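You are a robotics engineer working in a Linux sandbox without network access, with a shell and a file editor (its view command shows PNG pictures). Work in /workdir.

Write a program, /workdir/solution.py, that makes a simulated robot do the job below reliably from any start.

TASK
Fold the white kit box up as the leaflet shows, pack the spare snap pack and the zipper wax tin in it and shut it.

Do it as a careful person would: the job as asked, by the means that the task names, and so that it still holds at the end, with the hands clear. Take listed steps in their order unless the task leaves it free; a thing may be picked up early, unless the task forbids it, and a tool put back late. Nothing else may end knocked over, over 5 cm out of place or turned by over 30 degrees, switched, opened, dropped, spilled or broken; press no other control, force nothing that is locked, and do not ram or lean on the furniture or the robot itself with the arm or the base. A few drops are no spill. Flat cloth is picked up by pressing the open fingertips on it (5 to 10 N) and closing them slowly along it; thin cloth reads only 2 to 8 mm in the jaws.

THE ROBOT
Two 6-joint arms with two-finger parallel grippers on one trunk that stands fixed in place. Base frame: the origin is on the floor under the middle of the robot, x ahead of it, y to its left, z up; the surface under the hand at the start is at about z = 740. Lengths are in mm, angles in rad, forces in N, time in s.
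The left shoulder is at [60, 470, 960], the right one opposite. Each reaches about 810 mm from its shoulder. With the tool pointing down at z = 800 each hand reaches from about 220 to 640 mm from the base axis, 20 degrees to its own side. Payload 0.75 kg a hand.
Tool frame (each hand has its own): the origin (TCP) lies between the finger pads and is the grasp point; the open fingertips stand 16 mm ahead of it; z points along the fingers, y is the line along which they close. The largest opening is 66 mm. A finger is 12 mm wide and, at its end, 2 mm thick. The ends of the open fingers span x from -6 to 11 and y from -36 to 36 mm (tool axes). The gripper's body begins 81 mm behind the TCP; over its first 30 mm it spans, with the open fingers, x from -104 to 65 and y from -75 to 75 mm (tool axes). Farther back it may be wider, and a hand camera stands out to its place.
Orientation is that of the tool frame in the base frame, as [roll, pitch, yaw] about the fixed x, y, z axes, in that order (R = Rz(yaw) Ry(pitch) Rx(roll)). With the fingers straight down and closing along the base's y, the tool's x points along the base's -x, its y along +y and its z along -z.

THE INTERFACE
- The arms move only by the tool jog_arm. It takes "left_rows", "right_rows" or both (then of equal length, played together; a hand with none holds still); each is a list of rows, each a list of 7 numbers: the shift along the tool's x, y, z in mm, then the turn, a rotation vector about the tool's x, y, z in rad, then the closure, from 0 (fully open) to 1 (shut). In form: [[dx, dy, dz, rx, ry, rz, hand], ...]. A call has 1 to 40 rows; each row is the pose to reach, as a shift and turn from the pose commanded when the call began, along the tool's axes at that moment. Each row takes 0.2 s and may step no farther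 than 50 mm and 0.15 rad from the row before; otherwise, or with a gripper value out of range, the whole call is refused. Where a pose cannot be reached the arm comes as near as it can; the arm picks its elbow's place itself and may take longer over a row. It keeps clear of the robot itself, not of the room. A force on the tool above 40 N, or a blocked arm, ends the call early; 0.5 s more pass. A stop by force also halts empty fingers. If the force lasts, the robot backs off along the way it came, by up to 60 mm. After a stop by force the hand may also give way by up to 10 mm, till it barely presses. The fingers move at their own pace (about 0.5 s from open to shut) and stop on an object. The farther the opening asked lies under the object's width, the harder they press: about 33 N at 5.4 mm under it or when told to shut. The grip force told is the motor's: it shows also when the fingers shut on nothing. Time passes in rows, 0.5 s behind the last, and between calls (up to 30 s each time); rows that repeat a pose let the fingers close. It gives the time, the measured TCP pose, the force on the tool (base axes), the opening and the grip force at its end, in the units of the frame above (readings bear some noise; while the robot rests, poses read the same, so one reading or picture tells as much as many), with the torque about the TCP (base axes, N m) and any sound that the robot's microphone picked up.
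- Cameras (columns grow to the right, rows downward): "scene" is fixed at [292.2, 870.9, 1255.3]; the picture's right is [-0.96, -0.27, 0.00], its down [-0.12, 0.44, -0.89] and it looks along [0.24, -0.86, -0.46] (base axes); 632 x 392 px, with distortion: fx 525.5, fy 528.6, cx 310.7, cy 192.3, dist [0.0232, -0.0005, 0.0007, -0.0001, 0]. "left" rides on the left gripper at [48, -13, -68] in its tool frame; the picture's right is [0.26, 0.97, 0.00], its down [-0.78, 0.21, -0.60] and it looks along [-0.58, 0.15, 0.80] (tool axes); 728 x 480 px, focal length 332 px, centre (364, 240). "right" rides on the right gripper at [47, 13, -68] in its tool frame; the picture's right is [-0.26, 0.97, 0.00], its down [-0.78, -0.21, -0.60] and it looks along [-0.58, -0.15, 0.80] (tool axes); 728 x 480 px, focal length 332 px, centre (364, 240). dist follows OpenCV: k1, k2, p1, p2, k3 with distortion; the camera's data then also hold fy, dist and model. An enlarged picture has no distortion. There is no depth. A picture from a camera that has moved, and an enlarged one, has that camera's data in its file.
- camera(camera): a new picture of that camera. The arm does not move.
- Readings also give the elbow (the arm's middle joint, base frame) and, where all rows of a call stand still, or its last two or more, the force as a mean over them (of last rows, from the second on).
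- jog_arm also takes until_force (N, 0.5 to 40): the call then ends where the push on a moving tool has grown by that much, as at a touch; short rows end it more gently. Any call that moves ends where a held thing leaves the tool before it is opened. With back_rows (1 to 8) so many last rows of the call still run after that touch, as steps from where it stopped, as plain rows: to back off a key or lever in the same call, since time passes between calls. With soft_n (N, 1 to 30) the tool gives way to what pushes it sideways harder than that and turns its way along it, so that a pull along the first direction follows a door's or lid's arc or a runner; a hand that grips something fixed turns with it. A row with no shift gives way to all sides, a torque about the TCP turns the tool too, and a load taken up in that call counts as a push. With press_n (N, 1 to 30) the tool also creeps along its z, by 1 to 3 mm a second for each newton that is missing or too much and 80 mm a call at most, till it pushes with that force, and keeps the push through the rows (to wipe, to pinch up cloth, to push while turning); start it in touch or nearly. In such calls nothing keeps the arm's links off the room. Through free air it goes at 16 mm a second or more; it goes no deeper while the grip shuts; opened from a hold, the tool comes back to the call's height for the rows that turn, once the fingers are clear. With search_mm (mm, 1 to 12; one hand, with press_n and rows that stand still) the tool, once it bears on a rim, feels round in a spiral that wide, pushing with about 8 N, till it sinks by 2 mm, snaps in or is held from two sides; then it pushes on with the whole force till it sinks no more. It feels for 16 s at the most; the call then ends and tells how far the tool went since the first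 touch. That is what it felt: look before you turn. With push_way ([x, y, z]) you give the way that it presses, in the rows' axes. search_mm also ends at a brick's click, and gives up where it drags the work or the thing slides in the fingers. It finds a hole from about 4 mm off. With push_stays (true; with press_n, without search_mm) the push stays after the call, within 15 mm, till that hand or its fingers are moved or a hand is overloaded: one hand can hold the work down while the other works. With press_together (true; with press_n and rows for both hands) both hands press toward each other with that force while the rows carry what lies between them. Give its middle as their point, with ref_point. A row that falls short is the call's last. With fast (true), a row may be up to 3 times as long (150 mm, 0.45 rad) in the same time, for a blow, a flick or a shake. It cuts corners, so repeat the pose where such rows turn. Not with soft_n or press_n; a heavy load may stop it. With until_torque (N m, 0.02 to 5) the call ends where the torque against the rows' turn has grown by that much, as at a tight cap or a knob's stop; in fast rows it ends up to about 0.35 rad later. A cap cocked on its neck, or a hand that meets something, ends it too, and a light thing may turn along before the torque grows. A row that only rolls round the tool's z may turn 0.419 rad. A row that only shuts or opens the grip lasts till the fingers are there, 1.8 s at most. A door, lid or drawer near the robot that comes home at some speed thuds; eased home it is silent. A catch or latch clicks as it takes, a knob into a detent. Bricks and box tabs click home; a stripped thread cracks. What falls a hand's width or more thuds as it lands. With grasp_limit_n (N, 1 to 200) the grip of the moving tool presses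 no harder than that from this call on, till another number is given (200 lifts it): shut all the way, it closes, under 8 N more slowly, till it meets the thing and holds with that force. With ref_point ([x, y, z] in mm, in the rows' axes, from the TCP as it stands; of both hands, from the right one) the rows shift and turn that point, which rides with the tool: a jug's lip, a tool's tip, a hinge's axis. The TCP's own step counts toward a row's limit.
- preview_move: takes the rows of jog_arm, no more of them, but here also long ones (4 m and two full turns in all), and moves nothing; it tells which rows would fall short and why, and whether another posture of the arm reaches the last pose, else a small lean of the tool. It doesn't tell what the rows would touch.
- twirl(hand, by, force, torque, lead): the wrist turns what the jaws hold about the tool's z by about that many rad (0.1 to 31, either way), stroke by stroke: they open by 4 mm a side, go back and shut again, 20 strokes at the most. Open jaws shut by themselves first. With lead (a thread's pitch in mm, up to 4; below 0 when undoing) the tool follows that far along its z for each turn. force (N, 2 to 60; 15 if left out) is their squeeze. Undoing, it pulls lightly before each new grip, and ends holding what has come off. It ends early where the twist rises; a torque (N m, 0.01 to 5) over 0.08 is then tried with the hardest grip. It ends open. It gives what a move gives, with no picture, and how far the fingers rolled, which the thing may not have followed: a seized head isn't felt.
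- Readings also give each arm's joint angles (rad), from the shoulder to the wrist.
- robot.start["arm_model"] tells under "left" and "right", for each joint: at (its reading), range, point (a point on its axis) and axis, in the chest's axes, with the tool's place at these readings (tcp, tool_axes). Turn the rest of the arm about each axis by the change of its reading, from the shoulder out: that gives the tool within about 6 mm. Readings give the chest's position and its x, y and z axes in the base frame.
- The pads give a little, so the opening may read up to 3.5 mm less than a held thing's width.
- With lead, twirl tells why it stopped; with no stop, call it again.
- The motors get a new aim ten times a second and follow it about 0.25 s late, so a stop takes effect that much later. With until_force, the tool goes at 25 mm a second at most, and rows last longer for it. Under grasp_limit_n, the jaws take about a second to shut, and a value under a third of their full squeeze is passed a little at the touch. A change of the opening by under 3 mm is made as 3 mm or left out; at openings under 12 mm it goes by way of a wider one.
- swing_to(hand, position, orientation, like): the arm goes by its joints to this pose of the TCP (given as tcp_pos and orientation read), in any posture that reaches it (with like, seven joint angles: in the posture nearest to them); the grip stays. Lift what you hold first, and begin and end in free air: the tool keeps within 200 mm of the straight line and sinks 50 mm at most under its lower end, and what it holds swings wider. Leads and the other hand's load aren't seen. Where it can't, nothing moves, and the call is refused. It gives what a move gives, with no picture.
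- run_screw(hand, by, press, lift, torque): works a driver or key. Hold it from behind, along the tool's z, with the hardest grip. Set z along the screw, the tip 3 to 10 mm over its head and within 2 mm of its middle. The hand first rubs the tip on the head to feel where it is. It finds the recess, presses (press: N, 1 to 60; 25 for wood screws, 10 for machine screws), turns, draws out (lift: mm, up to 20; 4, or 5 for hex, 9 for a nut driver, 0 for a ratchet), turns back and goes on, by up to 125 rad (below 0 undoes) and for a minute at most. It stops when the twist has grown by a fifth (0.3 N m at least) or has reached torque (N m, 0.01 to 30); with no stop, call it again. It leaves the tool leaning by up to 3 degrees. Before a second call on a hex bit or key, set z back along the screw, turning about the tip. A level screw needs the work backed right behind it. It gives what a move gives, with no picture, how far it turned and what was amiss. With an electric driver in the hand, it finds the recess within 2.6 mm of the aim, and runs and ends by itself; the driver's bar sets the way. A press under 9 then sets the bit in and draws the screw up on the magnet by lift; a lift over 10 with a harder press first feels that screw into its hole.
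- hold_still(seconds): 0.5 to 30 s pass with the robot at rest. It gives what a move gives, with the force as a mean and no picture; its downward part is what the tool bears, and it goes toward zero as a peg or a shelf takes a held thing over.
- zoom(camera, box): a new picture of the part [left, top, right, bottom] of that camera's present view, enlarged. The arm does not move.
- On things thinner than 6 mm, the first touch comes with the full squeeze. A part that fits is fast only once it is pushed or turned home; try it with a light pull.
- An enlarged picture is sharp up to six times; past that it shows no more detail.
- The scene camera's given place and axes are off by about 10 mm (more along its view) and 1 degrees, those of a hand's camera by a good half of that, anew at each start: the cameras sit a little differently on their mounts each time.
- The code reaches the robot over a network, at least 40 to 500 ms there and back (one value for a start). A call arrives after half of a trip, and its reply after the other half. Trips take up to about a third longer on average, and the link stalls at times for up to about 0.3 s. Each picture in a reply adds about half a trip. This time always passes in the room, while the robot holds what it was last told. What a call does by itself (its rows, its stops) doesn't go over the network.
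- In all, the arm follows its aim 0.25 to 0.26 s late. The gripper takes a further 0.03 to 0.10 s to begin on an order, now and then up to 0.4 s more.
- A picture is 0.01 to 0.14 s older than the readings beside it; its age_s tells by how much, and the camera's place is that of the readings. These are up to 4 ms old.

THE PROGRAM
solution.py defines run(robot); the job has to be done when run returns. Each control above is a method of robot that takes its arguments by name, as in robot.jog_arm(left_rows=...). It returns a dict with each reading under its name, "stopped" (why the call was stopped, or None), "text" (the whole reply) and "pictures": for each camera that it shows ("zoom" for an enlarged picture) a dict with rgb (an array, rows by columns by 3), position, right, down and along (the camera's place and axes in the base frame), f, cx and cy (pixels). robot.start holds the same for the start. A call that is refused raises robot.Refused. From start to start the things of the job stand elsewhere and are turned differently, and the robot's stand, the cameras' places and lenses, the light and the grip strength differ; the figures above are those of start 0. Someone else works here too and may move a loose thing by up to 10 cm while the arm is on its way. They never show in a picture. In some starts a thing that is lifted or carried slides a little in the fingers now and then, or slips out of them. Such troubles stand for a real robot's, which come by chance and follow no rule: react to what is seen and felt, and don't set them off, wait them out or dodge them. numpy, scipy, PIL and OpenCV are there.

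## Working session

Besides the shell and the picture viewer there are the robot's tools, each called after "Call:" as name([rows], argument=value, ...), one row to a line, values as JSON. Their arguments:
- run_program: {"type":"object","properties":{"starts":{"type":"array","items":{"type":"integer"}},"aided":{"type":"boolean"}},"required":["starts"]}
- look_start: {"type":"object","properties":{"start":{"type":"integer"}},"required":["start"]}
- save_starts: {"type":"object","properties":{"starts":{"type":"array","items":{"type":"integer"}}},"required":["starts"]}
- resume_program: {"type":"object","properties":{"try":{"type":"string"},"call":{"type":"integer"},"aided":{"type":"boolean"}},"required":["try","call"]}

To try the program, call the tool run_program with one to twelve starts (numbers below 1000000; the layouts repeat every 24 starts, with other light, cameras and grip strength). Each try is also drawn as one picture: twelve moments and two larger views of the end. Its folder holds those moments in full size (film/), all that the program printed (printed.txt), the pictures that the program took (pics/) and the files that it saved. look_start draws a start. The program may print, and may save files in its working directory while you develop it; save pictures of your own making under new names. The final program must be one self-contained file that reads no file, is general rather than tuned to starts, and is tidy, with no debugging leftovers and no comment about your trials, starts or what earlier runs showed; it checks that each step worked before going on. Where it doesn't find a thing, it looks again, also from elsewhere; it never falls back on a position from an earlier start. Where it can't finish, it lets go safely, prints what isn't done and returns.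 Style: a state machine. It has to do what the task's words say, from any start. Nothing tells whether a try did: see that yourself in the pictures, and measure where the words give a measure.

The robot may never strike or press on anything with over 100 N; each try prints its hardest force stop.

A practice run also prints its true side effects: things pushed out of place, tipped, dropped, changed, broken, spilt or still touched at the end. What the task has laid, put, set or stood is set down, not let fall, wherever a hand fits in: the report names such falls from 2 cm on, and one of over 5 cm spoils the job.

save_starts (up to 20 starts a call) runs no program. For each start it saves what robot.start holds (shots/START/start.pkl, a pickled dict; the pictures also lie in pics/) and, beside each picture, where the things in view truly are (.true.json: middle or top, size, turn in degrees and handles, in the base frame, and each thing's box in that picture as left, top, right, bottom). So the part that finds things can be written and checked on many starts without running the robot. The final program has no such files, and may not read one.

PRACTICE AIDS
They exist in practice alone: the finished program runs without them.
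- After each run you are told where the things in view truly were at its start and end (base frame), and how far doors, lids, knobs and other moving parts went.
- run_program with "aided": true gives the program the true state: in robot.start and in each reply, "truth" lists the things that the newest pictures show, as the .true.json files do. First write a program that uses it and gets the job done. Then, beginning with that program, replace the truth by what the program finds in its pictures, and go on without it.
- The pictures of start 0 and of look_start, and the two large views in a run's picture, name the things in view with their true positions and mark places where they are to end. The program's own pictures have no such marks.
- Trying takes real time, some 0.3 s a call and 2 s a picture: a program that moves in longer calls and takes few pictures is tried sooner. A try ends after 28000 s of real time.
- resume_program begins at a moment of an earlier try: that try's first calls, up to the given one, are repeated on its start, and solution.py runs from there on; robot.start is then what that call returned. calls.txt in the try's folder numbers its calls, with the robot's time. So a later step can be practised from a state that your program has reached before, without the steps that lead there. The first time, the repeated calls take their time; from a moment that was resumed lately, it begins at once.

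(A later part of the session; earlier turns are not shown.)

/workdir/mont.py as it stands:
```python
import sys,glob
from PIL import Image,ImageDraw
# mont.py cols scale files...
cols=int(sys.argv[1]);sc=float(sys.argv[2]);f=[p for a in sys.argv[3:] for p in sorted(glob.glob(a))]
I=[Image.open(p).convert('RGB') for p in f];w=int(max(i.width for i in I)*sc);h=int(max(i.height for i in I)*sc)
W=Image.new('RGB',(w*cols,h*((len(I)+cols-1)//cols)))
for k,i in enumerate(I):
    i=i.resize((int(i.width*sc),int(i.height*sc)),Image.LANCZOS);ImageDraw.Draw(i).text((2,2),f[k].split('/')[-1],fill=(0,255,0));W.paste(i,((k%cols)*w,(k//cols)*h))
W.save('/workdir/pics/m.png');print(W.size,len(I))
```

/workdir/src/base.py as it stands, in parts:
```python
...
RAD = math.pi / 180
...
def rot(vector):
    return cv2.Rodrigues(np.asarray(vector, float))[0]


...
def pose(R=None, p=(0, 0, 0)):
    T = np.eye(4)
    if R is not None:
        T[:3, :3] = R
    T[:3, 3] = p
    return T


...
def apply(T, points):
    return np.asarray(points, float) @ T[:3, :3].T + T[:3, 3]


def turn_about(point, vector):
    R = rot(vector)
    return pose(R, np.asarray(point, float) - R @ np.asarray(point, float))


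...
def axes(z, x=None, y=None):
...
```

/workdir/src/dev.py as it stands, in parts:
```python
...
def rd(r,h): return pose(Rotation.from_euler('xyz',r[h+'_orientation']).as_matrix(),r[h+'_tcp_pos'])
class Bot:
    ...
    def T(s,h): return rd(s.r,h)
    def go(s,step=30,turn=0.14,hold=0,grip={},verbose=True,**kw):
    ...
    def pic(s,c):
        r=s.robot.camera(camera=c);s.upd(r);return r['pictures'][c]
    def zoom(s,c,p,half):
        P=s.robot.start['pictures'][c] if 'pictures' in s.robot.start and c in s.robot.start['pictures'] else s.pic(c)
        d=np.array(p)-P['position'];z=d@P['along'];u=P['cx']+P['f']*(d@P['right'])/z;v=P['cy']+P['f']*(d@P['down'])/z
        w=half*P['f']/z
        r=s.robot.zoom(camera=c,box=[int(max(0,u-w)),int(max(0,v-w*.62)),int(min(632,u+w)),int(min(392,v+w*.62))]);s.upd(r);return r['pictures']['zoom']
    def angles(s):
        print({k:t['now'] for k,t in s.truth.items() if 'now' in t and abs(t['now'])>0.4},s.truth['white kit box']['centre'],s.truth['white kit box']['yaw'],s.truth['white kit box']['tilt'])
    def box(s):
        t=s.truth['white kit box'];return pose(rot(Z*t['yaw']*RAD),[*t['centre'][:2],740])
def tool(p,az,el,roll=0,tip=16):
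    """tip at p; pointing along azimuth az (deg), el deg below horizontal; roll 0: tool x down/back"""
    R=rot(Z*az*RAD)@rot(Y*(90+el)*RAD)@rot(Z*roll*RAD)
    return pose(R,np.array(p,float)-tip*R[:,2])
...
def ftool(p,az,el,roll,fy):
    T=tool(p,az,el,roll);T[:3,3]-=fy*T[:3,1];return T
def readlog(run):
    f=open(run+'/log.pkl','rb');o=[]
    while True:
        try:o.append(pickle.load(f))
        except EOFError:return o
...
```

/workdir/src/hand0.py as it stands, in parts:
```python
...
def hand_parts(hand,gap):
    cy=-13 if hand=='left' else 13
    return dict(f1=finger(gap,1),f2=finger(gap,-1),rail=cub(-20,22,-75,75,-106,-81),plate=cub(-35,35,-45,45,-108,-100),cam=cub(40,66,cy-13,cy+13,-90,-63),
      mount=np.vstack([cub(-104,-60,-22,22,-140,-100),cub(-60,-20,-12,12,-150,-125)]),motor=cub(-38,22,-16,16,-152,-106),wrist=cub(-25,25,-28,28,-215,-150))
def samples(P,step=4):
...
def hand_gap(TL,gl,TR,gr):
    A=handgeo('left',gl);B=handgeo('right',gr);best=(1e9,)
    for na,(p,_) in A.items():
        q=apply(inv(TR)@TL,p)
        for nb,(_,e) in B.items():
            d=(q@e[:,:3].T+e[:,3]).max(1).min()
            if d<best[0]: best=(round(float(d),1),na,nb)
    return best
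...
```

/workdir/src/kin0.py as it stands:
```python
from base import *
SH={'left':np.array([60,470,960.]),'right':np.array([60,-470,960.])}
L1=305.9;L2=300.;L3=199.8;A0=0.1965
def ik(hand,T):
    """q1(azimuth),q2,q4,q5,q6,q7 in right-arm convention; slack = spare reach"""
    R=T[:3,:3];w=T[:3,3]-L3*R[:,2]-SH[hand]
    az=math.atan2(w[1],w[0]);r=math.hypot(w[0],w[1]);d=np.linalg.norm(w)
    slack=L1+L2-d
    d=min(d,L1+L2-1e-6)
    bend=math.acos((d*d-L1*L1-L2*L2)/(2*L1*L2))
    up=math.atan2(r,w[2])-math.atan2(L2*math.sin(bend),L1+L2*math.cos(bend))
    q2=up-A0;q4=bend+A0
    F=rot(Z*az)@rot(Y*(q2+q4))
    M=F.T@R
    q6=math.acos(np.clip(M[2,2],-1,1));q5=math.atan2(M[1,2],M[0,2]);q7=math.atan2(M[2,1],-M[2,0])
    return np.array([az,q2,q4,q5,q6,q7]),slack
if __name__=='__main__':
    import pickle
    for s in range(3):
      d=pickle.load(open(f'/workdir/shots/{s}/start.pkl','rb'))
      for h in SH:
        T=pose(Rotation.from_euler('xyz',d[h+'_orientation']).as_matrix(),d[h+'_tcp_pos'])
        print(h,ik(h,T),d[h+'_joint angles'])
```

View /workdir/pics/m.png

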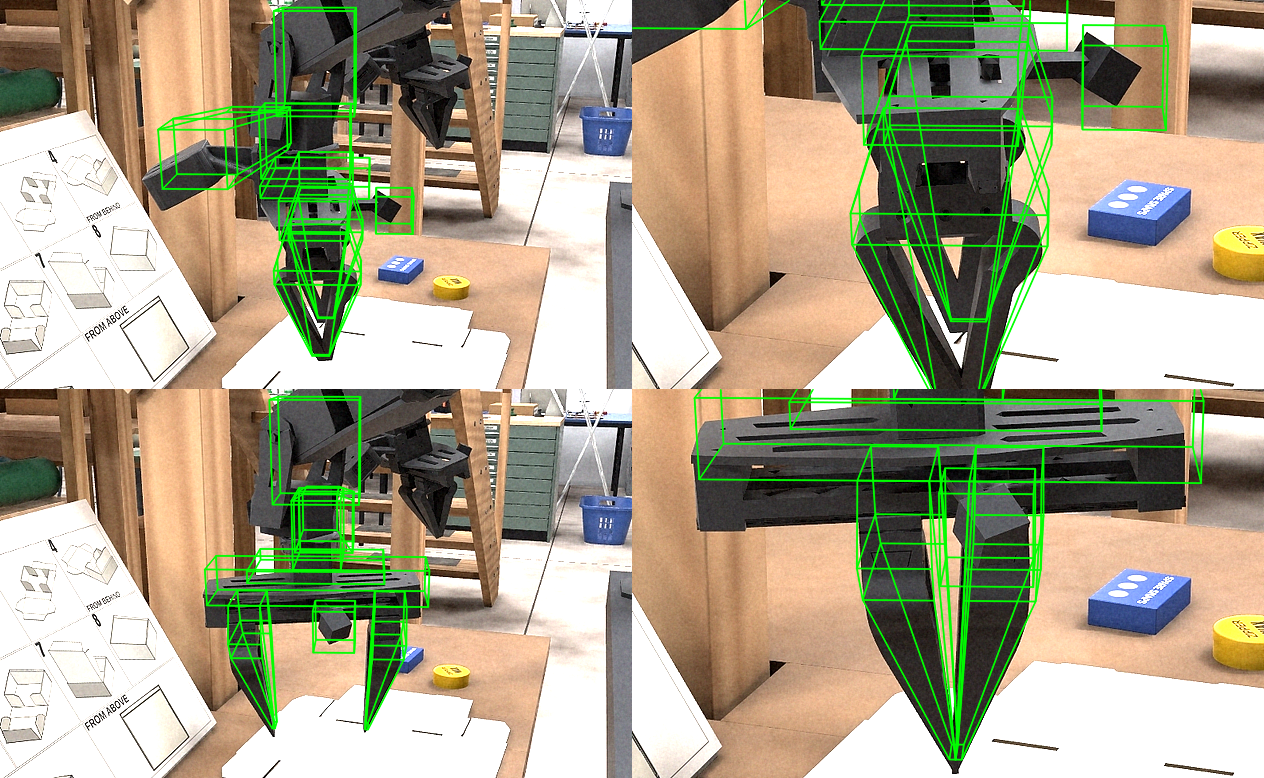

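```bash
cd /workdir; sed -i 's/rail=cub(-20,22,-75,75,-106,-81),plate=cub(-35,35,-45,45,-108,-100)/rail=cub(-20,22,-75,75,-103,-75),plate=cub(-35,35,-45,45,-104,-96)/; s/cub(-104,-60,-22,22,-140,-100)/cub(-108,-60,-22,22,-135,-90)/' src/hand0.py
cat > solution.py <<'E'
import sys; sys.path.insert(0,'/workdir/src')
from dev import *
from hand0 import *
def run(robot):
    b=Bot(robot)
    print(hand_gap(ftool([350,0,741],0,60,90,-11),20,tool([520,0,743],80,42,0),0),ik('right',tool([520,0,743],80,42,0)))
    b.go(right=tool([520,0,800],80,42,0),left=ftool([320,0,820],0,60,90,-11),grip=dict(right=1,left=.7),verbose=False)
    b.go(right=tool([520,0,718],80,42,0),left=ftool([320,0,760],0,60,90,-11))
    def L(x,z,pic=False,el=60):
        b.go(left=ftool([x,0,z],0,el,90,-11),verbose=False)
        print((x,z),apply(b.T('left'),[0,-11,16]),b.r['left_ft_force'],b.r['right_ft_force'],b.r['stopped'] or '',end=' ')
        if pic: b.zoom('scene',[345,0,760],80);b.pic('right');b.angles()
        else: print()
    L(320,745);L(320,733,1);L(330,733);L(340,733,1);L(348,735,1);L(354,740,1);L(356,748,1);L(356,756,1);L(356,765,1);L(356,775,1);L(365,790,1);L(380,800,1);L(340,800,1)
E
```

```text
(no output)
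```

Call:
run_program(starts=[20], aided=true)

```text
start 20: the program ran to its end; ended at 21 s after 37 calls; force stops 0; side effects: wj kit box is still touched; picture: runs/011_start20/film.png
truly, at the start (base frame, mm): white kit box middle [463.0, 6.0, 741.0], turned 1.0 degrees; spare snap pack middle [494.0, -266.0, 749.0], turned 61.0 degrees; white kit box inside top [463.0, 8.0, 743.0], turned 1.0 degrees; zipper wax tin middle [401.0, -258.0, 749.0], turned 152.0 degrees; white kit box left back ear middle [347.0, 97.0, 741.0], turned to 0.0 degrees (shut 90.0, open 0.0); white kit box left side middle [349.0, 4.0, 741.0], turned to 0.0 degrees (shut 90.0, open 0.0); white kit box left lid wing middle [357.0, 190.0, 741.0], turned to 0.0 degrees (shut 90.0, open 0.0); white kit box back wall middle [461.0, 100.0, 741.0], turned to -0.0 degrees (shut 90.0, open 0.0); white kit box lid middle [460.0, 189.0, 741.0], turned to 0.0 degrees (shut 90.0, open 0.0); white kit box left front ear middle [351.0, -89.0, 741.0], turned to -0.0 degrees (shut 90.0, open 0.0); white kit box inner wall middle [466.0, -150.0, 741.0], turned to -0.0 degrees (shut 90.0, open 0.0); white kit box front wall middle [465.0, -88.0, 741.0], turned to -0.0 degrees (shut 90.0, open 0.0); white kit box lid flap middle [458.0, 274.0, 741.0], turned to 0.0 degrees (shut 90.0, open 0.0); white kit box wall top middle [465.0, -119.0, 741.0], turned to -0.0 degrees (shut 90.0, open 0.0); white kit box right back ear middle [575.0, 100.0, 741.0], turned to 0.0 degrees (shut 90.0, open 0.0); white kit box right lid wing middle [562.0, 194.0, 741.0], turned to 0.0 degrees (shut 90.0, open 0.0)
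truly, at the end (base frame, mm): white kit box middle [483.0, 8.0, 741.0], turned 0.0 degrees; spare snap pack middle [494.0, -266.0, 749.0], turned 61.0 degrees; white kit box inside top [483.0, 10.0, 743.0], turned 0.0 degrees; zipper wax tin middle [401.0, -258.0, 749.0], turned 152.0 degrees; white kit box left side middle [369.0, 7.0, 742.0], turned to 0.8 degrees (shut 90.0, open 0.0); white kit box right side middle [598.0, 9.0, 742.0], turned to 0.0 degrees (shut 90.0, open 0.0); white kit box front wall middle [484.0, -86.0, 742.0], turned to 0.0 degrees (shut 90.0, open 0.0); white kit box right front ear middle [598.0, -84.0, 742.0], turned to 0.0 degrees (shut 90.0, open 0.0); white kit box back wall middle [483.0, 102.0, 742.0], turned to 0.0 degrees (shut 90.0, open 0.0); white kit box left front ear middle [370.0, -86.0, 742.0], turned to 0.0 degrees (shut 90.0, open 0.0); white kit box left back ear middle [369.0, 100.0, 742.0], turned to 0.0 degrees (shut 90.0, open 0.0); white kit box wall top middle [484.0, -117.0, 742.0], turned to 0.0 degrees (shut 90.0, open 0.0); white kit box right back ear middle [597.0, 101.0, 742.0], turned to 0.0 degrees (shut 90.0, open 0.0); white kit box inner wall middle [485.0, -148.0, 742.0], turned to -0.0 degrees (shut 90.0, open 0.0); white kit box lid middle [482.0, 191.0, 742.0], turned to -0.0 degrees (shut 90.0, open 0.0); white kit box left lid wing middle [380.0, 193.0, 742.0], turned to 0.0 degrees (shut 90.0, open 0.0)
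truly, parts that move: white kit box left back ear turns from 90 (shut) to 0 (open) degrees: 0 at the start, 0 to 0 on the way, 0 at the end; white kit box left side turns from 90 (shut) to 0 (open) degrees: 0 at the start, 0 to 1 on the way, 0.8 at the end; white kit box left lid wing turns from 90 (shut) to 0 (open) degrees: 0 at the start, 0 to 0 on the way, 0 at the end; white kit box back wall turns from 90 (shut) to 0 (open) degrees: -0 at the start, -0 to -0 on the way, 0 at the end; white kit box lid turns from 90 (shut) to 0 (open) degrees: 0 at the start, 0 to 0 on the way, -0 at the end; white kit box left front ear turns from 90 (shut) to 0 (open) degrees: -0 at the start, -0 to -0 on the way, 0 at the end; white kit box inner wall turns from 90 (shut) to 0 (open) degrees: -0 at the start, -0 to -0 on the way, -0 at the end; white kit box front wall turns from 90 (shut) to 0 (open) degrees: -0 at the start, -0 to -0 on the way, 0 at the end
(60.4, 'rail', 'rail') (array([ 0.6,  1. ,  1.2,  1.1,  0.6, -1.6]), np.float64(67.93038374843604))
t=4.8 (1.2s) right pos [525.5  -2.8 759.5] err [ 7.6  8.9 30.8] [ 2.2 -1.7 -0.2] F [-3.5, -3.8, 15.5] gap 0.0 
t=4.8 (1.2s) left pos [325.   -3.4 789.5] err [ 3.5 -3.4 10.1] [-0.6 -0.4  0.1] F [1.0, -2.1, 2.9] gap 19.6 
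(320, 745) [323.5  -3.  753.8] [0.3, 0.1, 2.7] [-5.0, -2.7, 16.6]  
(320, 733) [323.2  -2.2 741.9] [-0.5, 0.1, 2.2] [-4.7, -3.5, 16.5]  {} [463.0, 6.0, 741.0] 1.0 0
(330, 733) [324.3  -4.5 741.9] [-8.9, 9.1, 5.9] [-3.5, -2.0, 15.3]  
(340, 733) [329.7  -7.3 741.9] [-11.8, 7.9, 7.1] [-2.6, -2.1, 16.2]  {} [468.0, 5.0, 741.0] 2.0 0
(348, 735) [334.1  -8.7 741.8] [-11.6, 8.7, 7.4] [-2.1, -1.7, 16.6]  {} [473.0, 5.0, 741.0] 2.0 0
(354, 740) [340.2  -7.8 742. ] [-9.5, 8.3, 2.4] [-1.6, -0.4, 16.3]  {} [480.0, 6.0, 741.0] 2.0 0
(356, 748) [343.3  -4.8 742.6] [-9.1, 6.2, 0.5] [-1.2, -1.6, 14.8]  {'left side': 0.8} [482.0, 7.0, 741.0] 1.0 0
(356, 756) [344.1  -2.1 742.6] [-4.6, -2.4, -3.1] [-1.3, -0.9, 15.3]  {'left side': 1.0} [483.0, 8.0, 741.0] 1.0 0
(356, 765) [352.2   3.7 748.6] [2.3, -3.7, -4.4] [-1.5, -0.4, 16.0]  {'left side': 0.8} [483.0, 8.0, 741.0] 0.0 0
(356, 775) [354.2   4.6 758.7] [1.7, -1.4, -4.0] [0.2, -1.1, 15.0]  {'left side': 0.8} [483.0, 8.0, 741.0] 0.0 0
(365, 790) [362.    6.7 772.5] [-0.8, 2.1, -3.7] [-1.0, -0.4, 14.5]  {'left side': 0.8} [483.0, 8.0, 741.0] 0.0 0
(380, 800) [376.5   6.  783.5] [-1.0, 2.3, -3.1] [-0.1, -0.2, 15.3]  {'left side': 0.8} [483.0, 8.0, 741.0] 0.0 0
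(340, 800) [342.1   3.7 786.8] [4.8, -9.3, -3.8] [0.3, -0.6, 15.5]  {'left side': 0.8} [483.0, 8.0, 741.0] 0.0 0
```

```bash
cd /workdir; R=$(ls -d runs/* | tail -1); python3 mont.py 4 0.7 "$R/pics/*zoom.png"
```

```text
(1768, 816) 11
```

View /workdir/pics/m.png

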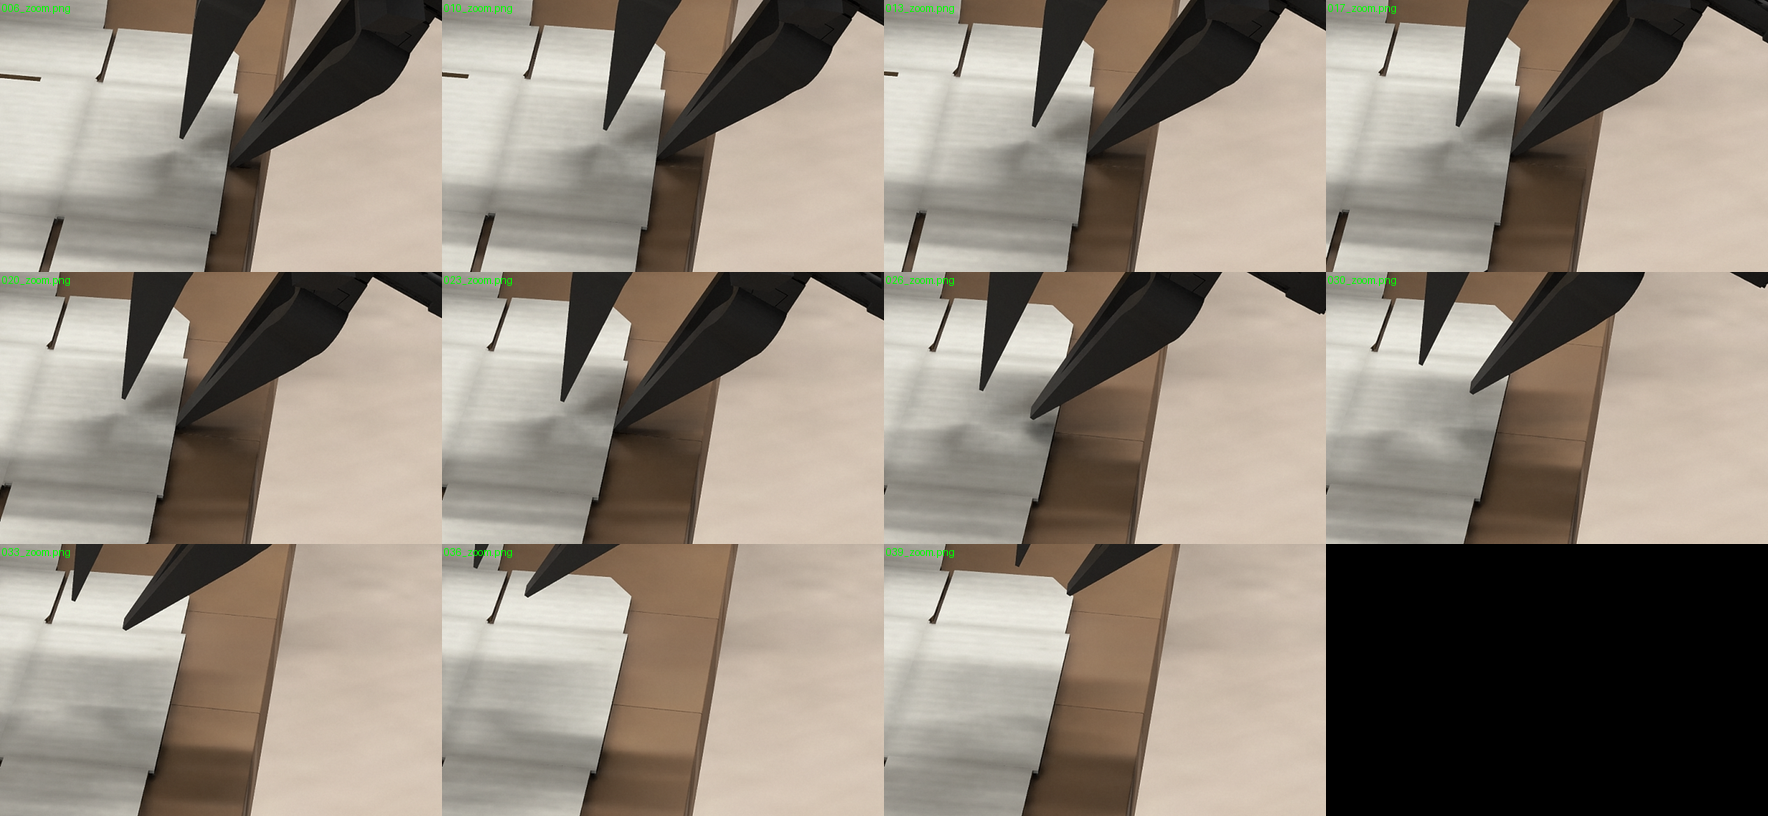

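```bash
cd /workdir; sed -i 's/\[520,0,\([0-9]*\)\],80,42,0/[500,0,\1],70,53,0/g' solution.py; sed -i 's/500,0,718/500,0,722/' solution.py
```

```text
(no output)
```

Call:
run_program(starts=[20], aided=true)

```text
start 20: the program ran to its end; ended at 21 s after 37 calls; force stops 0; side effects: wj kit box is still touched; picture: runs/012_start20/film.png
truly, at the start (base frame, mm): white kit box middle [463.0, 6.0, 741.0], turned 1.0 degrees; spare snap pack middle [494.0, -266.0, 749.0], turned 61.0 degrees; white kit box inside top [463.0, 8.0, 743.0], turned 1.0 degrees; zipper wax tin middle [401.0, -258.0, 749.0], turned 152.0 degrees; white kit box left back ear middle [347.0, 97.0, 741.0], turned to 0.0 degrees (shut 90.0, open 0.0); white kit box left side middle [349.0, 4.0, 741.0], turned to 0.0 degrees (shut 90.0, open 0.0); white kit box left lid wing middle [357.0, 190.0, 741.0], turned to 0.0 degrees (shut 90.0, open 0.0); white kit box back wall middle [461.0, 100.0, 741.0], turned to -0.0 degrees (shut 90.0, open 0.0); white kit box lid middle [460.0, 189.0, 741.0], turned to 0.0 degrees (shut 90.0, open 0.0); white kit box left front ear middle [351.0, -89.0, 741.0], turned to -0.0 degrees (shut 90.0, open 0.0); white kit box inner wall middle [466.0, -150.0, 741.0], turned to -0.0 degrees (shut 90.0, open 0.0); white kit box front wall middle [465.0, -88.0, 741.0], turned to -0.0 degrees (shut 90.0, open 0.0); white kit box lid flap middle [458.0, 274.0, 741.0], turned to 0.0 degrees (shut 90.0, open 0.0); white kit box wall top middle [465.0, -119.0, 741.0], turned to -0.0 degrees (shut 90.0, open 0.0); white kit box right back ear middle [575.0, 100.0, 741.0], turned to 0.0 degrees (shut 90.0, open 0.0); white kit box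 right lid wing middle [562.0, 194.0, 741.0], turned to 0.0 degrees (shut 90.0, open 0.0)
truly, at the end (base frame, mm): white kit box middle [480.0, 11.0, 741.0], turned 0.0 degrees; spare snap pack middle [494.0, -266.0, 749.0], turned 61.0 degrees; white kit box inside top [480.0, 13.0, 743.0], turned 0.0 degrees; zipper wax tin middle [401.0, -258.0, 749.0], turned 152.0 degrees; white kit box left side middle [366.0, 11.0, 742.0], turned to 0.4 degrees (shut 90.0, open 0.0); white kit box front wall middle [481.0, -83.0, 742.0], turned to 0.0 degrees (shut 90.0, open 0.0); white kit box right side middle [595.0, 12.0, 742.0], turned to 0.0 degrees (shut 90.0, open 0.0); white kit box left front ear middle [367.0, -81.0, 742.0], turned to 0.0 degrees (shut 90.0, open 0.0); white kit box back wall middle [480.0, 106.0, 741.0], turned to 0.0 degrees (shut 90.0, open 0.0); white kit box wall top middle [481.0, -114.0, 742.0], turned to 0.0 degrees (shut 90.0, open 0.0); white kit box left back ear middle [366.0, 104.0, 742.0], turned to 0.1 degrees (shut 90.0, open 0.0); white kit box right front ear middle [595.0, -81.0, 742.0], turned to 0.0 degrees (shut 90.0, open 0.0); white kit box right back ear middle [594.0, 104.0, 742.0], turned to 0.0 degrees (shut 90.0, open 0.0); white kit box inner wall middle [481.0, -144.0, 742.0], turned to 0.0 degrees (shut 90.0, open 0.0); white kit box lid middle [480.0, 195.0, 741.0], turned to -0.0 degrees (shut 90.0, open 0.0); white kit box left lid wing middle [378.0, 197.0, 742.0], turned to 0.0 degrees (shut 90.0, open 0.0)
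truly, parts that move: white kit box left back ear turns from 90 (shut) to 0 (open) degrees: 0 at the start, 0 to 0.1 on the way, 0.1 at the end; white kit box left side turns from 90 (shut) to 0 (open) degrees: 0 at the start, 0 to 4.7 on the way, 0.4 at the end; white kit box left lid wing turns from 90 (shut) to 0 (open) degrees: 0 at the start, 0 to 0 on the way, 0 at the end; white kit box back wall turns from 90 (shut) to 0 (open) degrees: -0 at the start, -0 to -0 on the way, 0 at the end; white kit box lid turns from 90 (shut) to 0 (open) degrees: 0 at the start, 0 to 0 on the way, -0 at the end; white kit box left front ear turns from 90 (shut) to 0 (open) degrees: -0 at the start, -0 to -0 on the way, 0 at the end; white kit box inner wall turns from 90 (shut) to 0 (open) degrees: -0 at the start, -0 to -0 on the way, 0 at the end; white kit box front wall turns from 90 (shut) to 0 (open) degrees: -0 at the start, -0 to -0 on the way, 0 at the end
(31.9, 'rail', 'rail') (array([ 0.7,  1. ,  1.2,  0.7,  0.5, -1. ]), np.float64(77.17029852172811))
t=4.5 (1.5s) right pos [500.6  -2.5 759.1] err [ 3.9  6.5 24.3] [ 1.5 -1.2  0.1] F [-7.5, -8.4, 16.5] gap 0.0 
t=4.5 (1.5s) left pos [324.7  -4.  789.6] err [ 3.2 -4.  10.2] [-0.8 -0.3  0.2] F [0.9, -2.0, 2.7] gap 19.6 
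(320, 745) [323.2  -3.8 753.8] [0.3, -0.1, 2.7] [-8.2, -7.0, 16.5]  
(320, 733) [323.   -3.  742.1] [0.1, -0.4, 2.0] [-8.1, -6.1, 16.0]  {} [470.0, 12.0, 741.0] 1.0 0
(330, 733) [326.8  -3.6 741.7] [-6.2, 10.1, 5.4] [-7.6, -5.7, 15.8]  
(340, 733) [332.6  -5.4 741.7] [-9.2, 8.2, 6.5] [-3.7, -2.6, 12.9]  {} [472.0, 12.0, 741.0] 1.0 0
(348, 735) [336.9  -7.6 741.9] [-10.4, 7.6, 6.6] [-0.6, 0.1, 12.4]  {} [475.0, 11.0, 741.0] 2.0 0
(354, 740) [339.7  -8.2 742.1] [-11.5, 8.4, 2.8] [0.6, -1.2, 10.7]  {} [478.0, 11.0, 741.0] 2.0 0
(356, 748) [340.3  -5.6 741.9] [-10.1, 5.8, -0.2] [1.8, -1.0, 11.5]  {} [479.0, 11.0, 741.0] 1.0 0
(356, 756) [341.5  -3.  742.2] [-6.5, -1.8, -3.1] [1.9, 0.1, 10.9]  {} [480.0, 11.0, 741.0] 1.0 0
(356, 765) [342.   -0.9 746.2] [-4.6, -5.2, -4.8] [2.4, 0.2, 10.1]  {'left side': 4.7} [480.0, 11.0, 741.0] 0.0 0
(356, 775) [353.    5.  758.2] [0.4, -1.1, -4.1] [0.3, -1.6, 11.2]  {} [480.0, 11.0, 741.0] 0.0 0
(365, 790) [361.5   6.3 772.5] [0.1, 2.0, -4.5] [0.8, -0.3, 11.9]  {} [480.0, 11.0, 741.0] 0.0 0
(380, 800) [376.9   5.3 783.8] [-1.2, 2.4, -3.8] [0.3, -1.3, 12.8]  {} [480.0, 11.0, 741.0] 0.0 0
(340, 800) [342.2   3.6 787.3] [3.4, -11.0, -3.4] [0.4, -1.6, 11.8]  {} [480.0, 11.0, 741.0] 0.0 0
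```

```bash
cd /workdir; cat > solution.py <<'E'
import sys; sys.path.insert(0,'/workdir/src')
from dev import *
from hand0 import *
def run(robot):
    b=Bot(robot)
    b.go(right=tool([505,0,800],70,53,0),left=ftool([320,0,820],0,60,90,-11),grip=dict(right=1,left=.7),verbose=False)
    b.go(right=tool([505,0,718],70,53,0),left=ftool([320,0,760],0,60,90,-11),verbose=False)
    def L(x,z,pic=False,el=60,xr=505):
        b.go(left=ftool([x,0,z],0,el,90,-11),right=tool([xr,0,718],70,53,0),verbose=False)
        print((x,z),apply(b.T('left'),[0,-11,16]),b.r['left_ft_force'],b.r['right_ft_force'],b.r['stopped'] or '',end=' ')
        if pic: b.zoom('scene',[370,0,760],80);b.pic('right');b.angles()
        else: print()
    L(320,745);L(320,733);L(340,733);L(365,738,1,xr=490);L(370,752,1,xr=485);L(375,768,1,xr=485);L(380,780,1,xr=490);L(390,790,1,xr=500);L(400,790,1,xr=505);L(340,790,1)
    b.go(right=tool([450,-150,850],70,53,0),left=ftool([330,0,850],0,60,90,-11),grip=dict(left=0),verbose=False)
    b.pic('right');b.angles()
    B=b.box();th=b.truth['left side']['now']
    H=apply(B,[-86.5,30,1.5]);ax=B[:3,1]
    def W(th,r): return turn_about(H,ax*(th-90)*RAD)@pose(axes(-Z,x=ax),H+Z*r)
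    b.go(left=[W(70,110),W(70,25)],verbose=False);b.go(left=W(70,25),hold=3,grip=dict(left=1),grasp_limit_n=12)
    for a in (90,110,130,142):
        b.go(left=W(a,30),hold=2,grip=dict(left=1),verbose=False);b.pic('right');print('held',a,end=' ');b.angles()
        b.zoom('scene',[390,0,770],100)
        b.go(left=W(a,30),hold=3,grip=dict(left=0),verbose=False)
        b.go(left=W(a-20,40),hold=3,verbose=False);b.pic('right');print('free',end=' ');b.angles()
        B=b.box();th=b.truth['left side']['now'];H=apply(B,[-86.5,30,1.5]);ax=B[:3,1]
        b.go(left=W(th,25),verbose=False);b.go(left=W(th,25),hold=3,grip=dict(left=1),verbose=False)
    b.go(left=W(th,30),hold=3,grip=dict(left=0),verbose=False)
    for i in range(3): robot.hold_still(seconds=10);b.pic('right');b.angles()
E
```

```text
(no output)
```

Call:
run_program(starts=[20], aided=true)

```text
start 20: the program ran to its end; ended at 107 s after 69 calls; force stops 2, the hardest at 40 N; side effects: none; picture: runs/013_start20/film.png
truly, at the start (base frame, mm): white kit box middle [463.0, 6.0, 741.0], turned 1.0 degrees; spare snap pack middle [494.0, -266.0, 749.0], turned 61.0 degrees; white kit box inside top [463.0, 8.0, 743.0], turned 1.0 degrees; zipper wax tin middle [401.0, -258.0, 749.0], turned 152.0 degrees; white kit box left back ear middle [347.0, 97.0, 741.0], turned to 0.0 degrees (shut 90.0, open 0.0); white kit box left side middle [349.0, 4.0, 741.0], turned to 0.0 degrees (shut 90.0, open 0.0); white kit box left lid wing middle [357.0, 190.0, 741.0], turned to 0.0 degrees (shut 90.0, open 0.0); white kit box back wall middle [461.0, 100.0, 741.0], turned to -0.0 degrees (shut 90.0, open 0.0); white kit box lid middle [460.0, 189.0, 741.0], turned to 0.0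 degrees (shut 90.0, open 0.0); white kit box left front ear middle [351.0, -89.0, 741.0], turned to -0.0 degrees (shut 90.0, open 0.0); white kit box inner wall middle [466.0, -150.0, 741.0], turned to -0.0 degrees (shut 90.0, open 0.0); white kit box front wall middle [465.0, -88.0, 741.0], turned to -0.0 degrees (shut 90.0, open 0.0); white kit box lid flap middle [458.0, 274.0, 741.0], turned to 0.0 degrees (shut 90.0, open 0.0); white kit box wall top middle [465.0, -119.0, 741.0], turned to -0.0 degrees (shut 90.0, open 0.0); white kit box right back ear middle [575.0, 100.0, 741.0], turned to 0.0 degrees (shut 90.0, open 0.0); white kit box right lid wing middle [562.0, 194.0, 741.0], turned to 0.0 degrees (shut 90.0, open 0.0)
truly, at the end (base frame, mm): white kit box middle [556.0, -17.0, 742.0], turned 2.0 degrees; spare snap pack middle [494.0, -266.0, 749.0], turned 61.0 degrees; white kit box inside top [556.0, -15.0, 743.0], turned 2.0 degrees; zipper wax tin middle [401.0, -258.0, 749.0], turned 152.0 degrees; white kit box left side middle [442.0, -20.0, 742.0], turned to -0.0 degrees (shut 90.0, open 0.0); white kit box left back ear middle [439.0, 72.0, 742.0], turned to 0.6 degrees (shut 90.0, open 0.0); white kit box left front ear middle [445.0, -113.0, 742.0], turned to 0.9 degrees (shut 90.0, open 0.0); white kit box wall top middle [560.0, -142.0, 742.0], turned to 0.0 degrees (shut 90.0, open 0.0); white kit box inner wall middle [561.0, -172.0, 742.0], turned to -0.0 degrees (shut 90.0, open 0.0); white kit box front wall middle [559.0, -111.0, 742.0], turned to -0.0 degrees (shut 90.0, open 0.0); white kit box left lid wing middle [448.0, 166.0, 742.0], turned to 0.0 degrees (shut 90.0, open 0.0); white kit box back wall middle [553.0,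 77.0, 742.0], turned to -0.0 degrees (shut 90.0, open 0.0); white kit box lid middle [550.0, 166.0, 741.0], turned to 0.0 degrees (shut 90.0, open 0.0); white kit box right front ear middle [673.0, -106.0, 742.0], turned to 0.9 degrees (shut 90.0, open 0.0); white kit box right side middle [670.0, -13.0, 742.0], turned to 0.0 degrees (shut 90.0, open 0.0); white kit box lid flap middle [548.0, 251.0, 742.0], turned to 0.0 degrees (shut 90.0, open 0.0)
truly, parts that move: white kit box left back ear turns from 90 (shut) to 0 (open) degrees: 0 at the start, 0 to 0.6 on the way, 0.6 at the end; white kit box left side turns from 90 (shut) to 0 (open) degrees: 0 at the start, -0.1 to 2.9 on the way, -0 at the end; white kit box left lid wing turns from 90 (shut) to 0 (open) degrees: 0 at the start, 0 to 0 on the way, 0 at the end; white kit box back wall turns from 90 (shut) to 0 (open) degrees: -0 at the start, -1.3 to -0 on the way, -0 at the end; white kit box lid turns from 90 (shut) to 0 (open) degrees: 0 at the start, -0.2 to 0 on the way, 0 at the end; white kit box left front ear turns from 90 (shut) to 0 (open) degrees: -0 at the start, -0 to 1.2 on the way, 0.9 at the end; white kit box inner wall turns from 90 (shut) to 0 (open) degrees: -0 at the start, -0 to -0 on the way, -0 at the end; white kit box front wall turns from 90 (shut) to 0 (open) degrees: -0 at the start, -0 to 0.7 on the way, -0 at the end
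hand out of reach, approached as far as the arm can: row 10 (row 10: joint 2 at its end (1 is at the shoulder); short by 2.0 mm and 0.052 rad)']
held 110 {'left back ear': 0.6, 'left front ear': 1.2, 'front wall': 0.7, 'right front ear': 1.2} [511.0, -15.0, 742.0] -2.0 0
free {'left back ear': 0.6, 'left front ear': 1.2, 'front wall': 0.5, 'right front ear': 1.1} [508.0, -11.0, 742.0] -3.0 0
  ! ['stops so far: 1, the hardest at 40 N', 'stopped in row 6 (left hand): the force on the tool passed its limit at 40 N (the readings are from after the stop); the commanded pose is now the measured one']
  ! ['stops so far: 1, the hardest at 40 N']
  ! ['left hand out of reach, approached as far as the arm can: row 7 (row 7: joint 2 at its end (1 is at the shoulder); short by 4.0 mm and 0.14 rad)', 'stops so far: 1, the hardest at 40 N']
held 130 {'left back ear': 0.6, 'left front ear': 1.2, 'front wall': 0.5, 'right front ear': 1.1} [508.0, -11.0, 742.0] -3.0 0
  ! ['stops so far: 1, the hardest at 40 N']
  ! ['stops so far: 1, the hardest at 40 N']
free {'left back ear': 0.6, 'left front ear': 1.1, 'front wall': 0.5, 'right front ear': 1.1} [505.0, -9.0, 742.0] -3.0 0
  ! ["left hand out of reach, approached as far as the arm can: row 8 (row 8: the arm would meet the robot's body; short by 3.0 mm and 0.105 rad)", 'stops so far: 1, the hardest at 40 N']
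  ! ['stops so far: 1, the hardest at 40 N']
  ! ['left hand out of reach, approached as far as the arm can: row 10 (row 10: joint 2 at its end (1 is at the shoulder); short by 2.0 mm and 0.07 rad)', 'stops so far: 1, the hardest at 40 N']
held 142 {'left back ear': 0.6, 'left front ear': 1.1, 'right front ear': 1.1} [537.0, -17.0, 742.0] 1.0 0
  ! ['stops so far: 1, the hardest at 40 N']
  ! ['stops so far: 1, the hardest at 40 N']
free {'left back ear': 0.6, 'left front ear': 0.9, 'right front ear': 0.9} [556.0, -17.0, 742.0] 2.0 0
  ! ['stops so far: 2, the hardest at 40 N', 'stopped in row 5 (left hand): the force on the tool passed its limit at 40 N (the readings are from after the stop); the commanded pose is now the measured one']
  ! ['stops so far: 2, the hardest at 40 N']
  ! ['stops so far: 2, the hardest at 40 N']
{'left back ear': 0.6, 'left front ear': 0.9, 'right front ear': 0.9} [556.0, -17.0, 742.0] 2.0 0
{'left back ear': 0.6, 'left front ear': 0.9, 'right front ear': 0.9} [556.0, -17.0, 742.0] 2.0 0
{'left back ear': 0.6, 'left front ear': 0.9, 'right front ear': 0.9} [556.0, -17.0, 742.0] 2.0 0
```

```bash
cd /workdir; R=$(ls -d runs/* | tail -1); head -c 1500 $R/printed.txt; python3 mont.py 4 0.7 "$R/pics/*zoom.png"
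```

```text
(320, 745) [323.2  -3.5 754. ] [0.3, -0.1, 2.7] [-9.6, -8.1, 18.7]  
(320, 733) [322.8  -2.  741.5] [-3.1, 7.1, 6.2] [-8.3, -8.3, 18.5]  
(340, 733) [333.   -5.6 741.6] [-8.1, 9.1, 7.5] [-6.2, -4.2, 16.4]  
(365, 738) [342.  -12.5 742.2] [-17.7, 10.0, 5.0] [13.3, 8.0, 10.0]  {} [480.0, 10.0, 741.0] 2.0 0
(370, 752) [344.  -10.3 742. ] [-13.0, -0.9, -1.6] [13.4, 7.0, 12.3]  {} [482.0, 11.0, 741.0] 1.0 0
(375, 768) [349.7  -1.9 744.3] [-11.7, -0.6, -5.0] [10.4, 2.5, 10.9]  {'left side': 2.9} [489.0, 13.0, 741.0] -1.0 0
(380, 780) [376.5   7.9 760.8] [-0.1, 2.2, -4.0] [-2.3, -6.2, 15.2]  {} [491.0, 13.0, 741.0] -1.0 0
(390, 790) [387.5   7.  771.1] [-0.5, 1.6, -4.2] [-9.1, -10.1, 19.4]  {} [494.0, 18.0, 741.0] -1.0 0
(400, 790) [397.6   4.5 778.5] [-2.0, 4.8, -2.9] [-10.7, -9.4, 18.4]  {} [497.0, 21.0, 741.0] -1.0 0
(340, 790) [340.2   0.6 777.9] [4.6, -8.9, -4.2] [-8.3, -7.9, 17.8]  {} [497.0, 22.0, 741.0] -1.0 0
{} [475.0, -20.0, 741.0] -3.0 0
t=24.1 (2.4s) left pos [383.   13.2 769.7] err [ 1.4 -1.7  4.7] [-0.  -0.2 -0.2] F [-2.0, 6.0, 2.6] gap 0.0 
held 90 {} [475.0, -20.0, 742.0] -3.0 0
free {} [472.0, -20.0, 742.0] -3.0 0
  ! ["left hand out of reach, approached as far as the arm can: row 6 (row 6: the arm would meet the robot's body; short by 3.0 mm and 0.087 rad)"]
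  ! ['left hand out of reach, approached as far as the arm can: row 10 (row 10: joint 2 at its end (1 is at the shoulder); short by 2.0 mm and 0.052 rad)']
held 110 {'left back ear': 0.6, 'left front ear': 1.2(1768, 816) 11
```

View /workdir/pics/m.png

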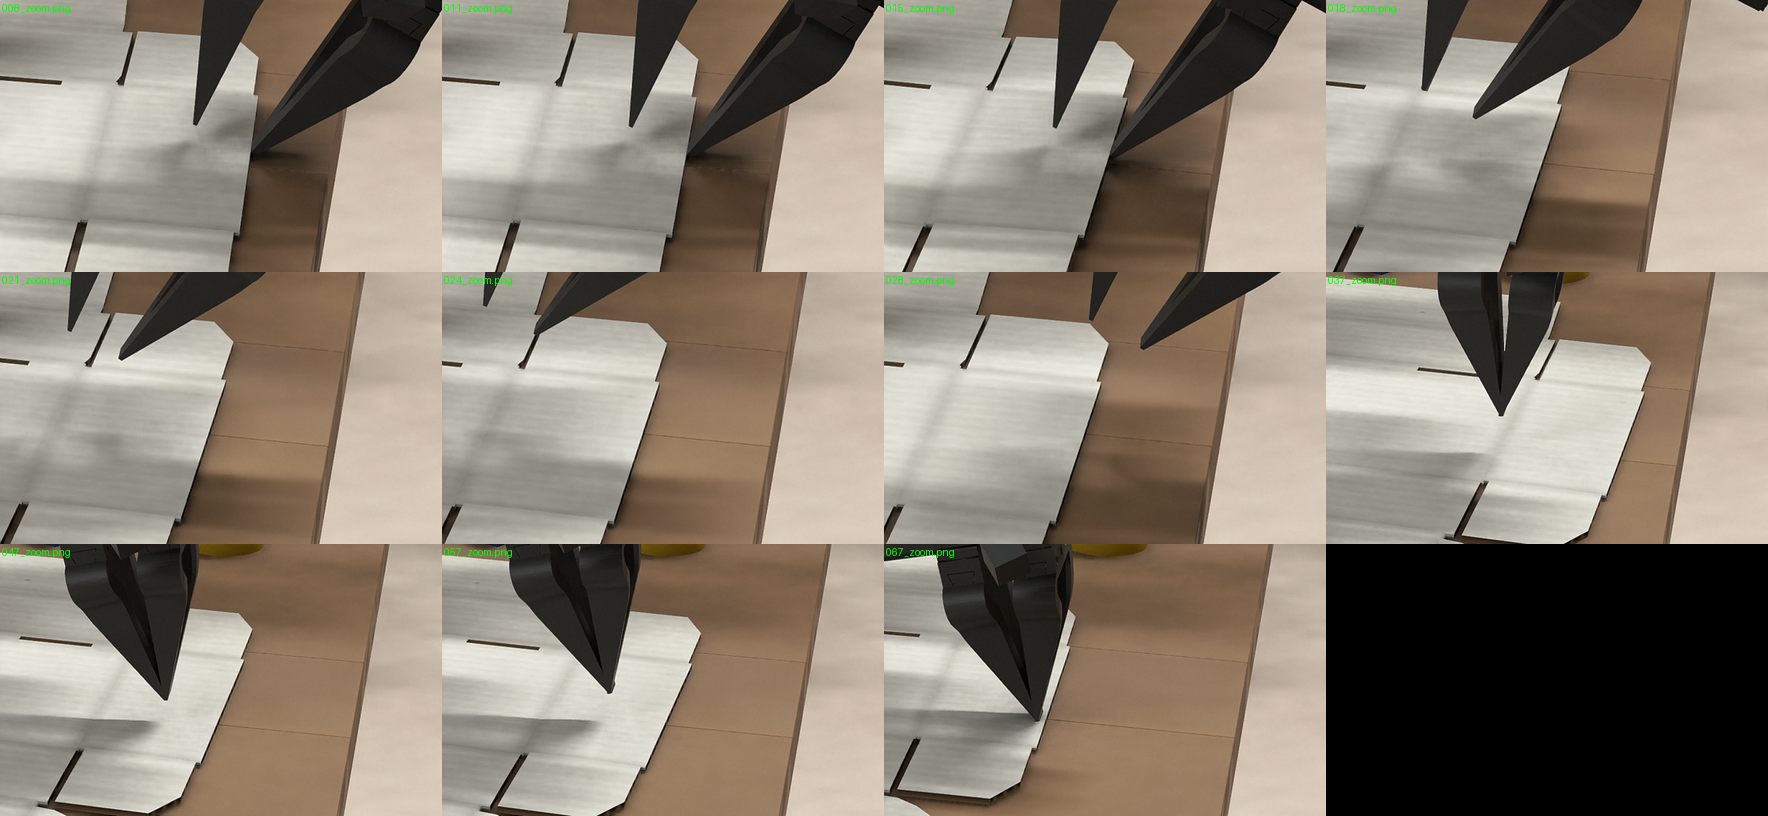

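```bash
cd /workdir; cat >> src/kin0.py <<'E'
def fk(hand,q):
    """returns T and 6x6 jacobian (m, rad)"""
    R=np.eye(3);p=SH[hand].copy();ax=[];pt=[]
    steps=[(Z,None),(Y,L1*np.array([math.sin(A0),0,math.cos(A0)])),(Y,L2*Z),(Z,None),(Y,None),(Z,L3*Z)]
    for a,(k,d) in zip(q,steps):
        ax.append(R@k);pt.append(p.copy());R=R@rot(k*a)
        if d is not None:p=p+R@d
    J=np.array([np.r_[np.cross(a,p-o)/1000,a] for a,o in zip(ax,pt)]).T
    return pose(R,p),J
E
cat > t2.py <<'E'
import sys; sys.path.insert(0,'src')
from dev import *
np.set_printoptions(precision=2)
D={h:[] for h in SH}
for run in ['010_start20','011_start20','012_start20','009_start20','008_start20']:
    for l in readlog('runs/'+run):
        r=l['r']
        for h in SH:
            q,_=ik(h,rd(r,h));qc,_=ik(h,l['cmd'][h]);T,J=fk(h,q)
            tau=J.T@np.r_[r[h+'_ft_force'],r[h+'_torque']]
            D[h].append((q-qc,tau))
for h in SH:
    e=np.array([d[0] for d in D[h]]);t=np.array([d[1] for d in D[h]])
    for j in range(6):
        A=np.c_[e[:,j],np.ones(len(e))];k,res,_,_=np.linalg.lstsq(A,t[:,j],rcond=None)
        print(h,j,k,'rms',np.std(t[:,j]-A@k).round(3),'range e',(e[:,j].min()*1000).round(),(e[:,j].max()*1000).round())
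for l in readlog('runs/012_start20'):
    r=l['r'];h='left';q,_=ik(h,rd(r,h));qc,_=ik(h,l['cmd'][h]);T,J=fk(h,q)
    print(((q-qc)*1000).round(),J.T@np.r_[r[h+'_ft_force'],r[h+'_torque']])
E
python3 t2.py
```

```text
left 0 [124.55  -0.15] rms 0.664 range e -54.0 7.0
left 1 [89.43 -0.17] rms 1.189 range e -29.0 62.0
left 2 [224.33   1.62] rms 1.194 range e -23.0 17.0
left 3 [87.67 -0.07] rms 0.504 range e -35.0 6.0
left 4 [115.86  -0.2 ] rms 1.299 range e -5.0 24.0
left 5 [12.69 -0.  ] rms 0.098 range e -11.0 30.0
right 0 [167.66   0.23] rms 0.42 range e -28.0 7.0
right 1 [320.09   2.93] rms 0.794 range e -42.0 -12.0
right 2 [266.85  -1.08] rms 0.689 range e -17.0 17.0
right 3 [29.18  0.68] rms 0.262 range e -32.0 12.0
right 4 [132.96  -0.04] rms 0.429 range e -8.0 10.0
right 5 [ 3.73 -0.04] rms 0.071 range e -1.0 45.0
[  3. -11. -16.  -8.  15.  -1.] [-0.27 -1.26 -1.26  0.1  -0.34 -0.07]
[  3. -12. -15.  -6.  10.   9.] [-0.   -1.68 -1.38  0.31 -0.21 -0.02]
[  3. -11. -13.  -5.   8.   8.] [ 0.22 -1.35 -0.68  0.2   0.17 -0.02]
[  3. -14.  -7.  -4.   7.   8.] [ 0.04 -0.99 -0.53  0.12  0.12 -0.01]
[ -9. -18.   3.  -3.   7.   0.] [-0.31 -0.59  2.65 -0.51  1.89  0.06]
[-16. -19.   5.  -5.   6.   1.] [-2.03 -1.14  2.26 -0.85  1.74  0.02]
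[-22. -16.   4.  -9.   3.  -2.] [-2.84 -1.29  2.1  -0.97  1.51  0.05]
[-26.  -7.   3. -14.  -0.  -3.] [-3.19  0.81  3.37 -1.41  1.46  0.01]
[-27.   8.   2. -13.  -0.  -4.] [-3.3   1.8   3.11 -1.39  0.89  0.04]
[-24.  25.  -3. -11.  -0.  -2.] [-3.68  1.71  0.99 -1.14 -0.59  0.  ]
[-21.  35.  -4. -12.   1.  -1.] [-3.73  1.89  0.13 -1.   -1.23  0.01]
[-1. 32. -3. -4.  3. -0.] [-0.17  1.9   0.64 -0.29 -0.36 -0.04]
[-2. 28.  7.  3. -0. -4.] [ 0.56  2.64  1.77 -0.3   0.24  0.01]
[-1. 26.  6.  2. -0. -3.] [ 0.16  2.43  1.89 -0.41  0.41 -0.01]
[  7.  29. -12.  -4.   4.   9.] [-1.53  0.09 -2.78  0.14 -2.21 -0.  ]
```

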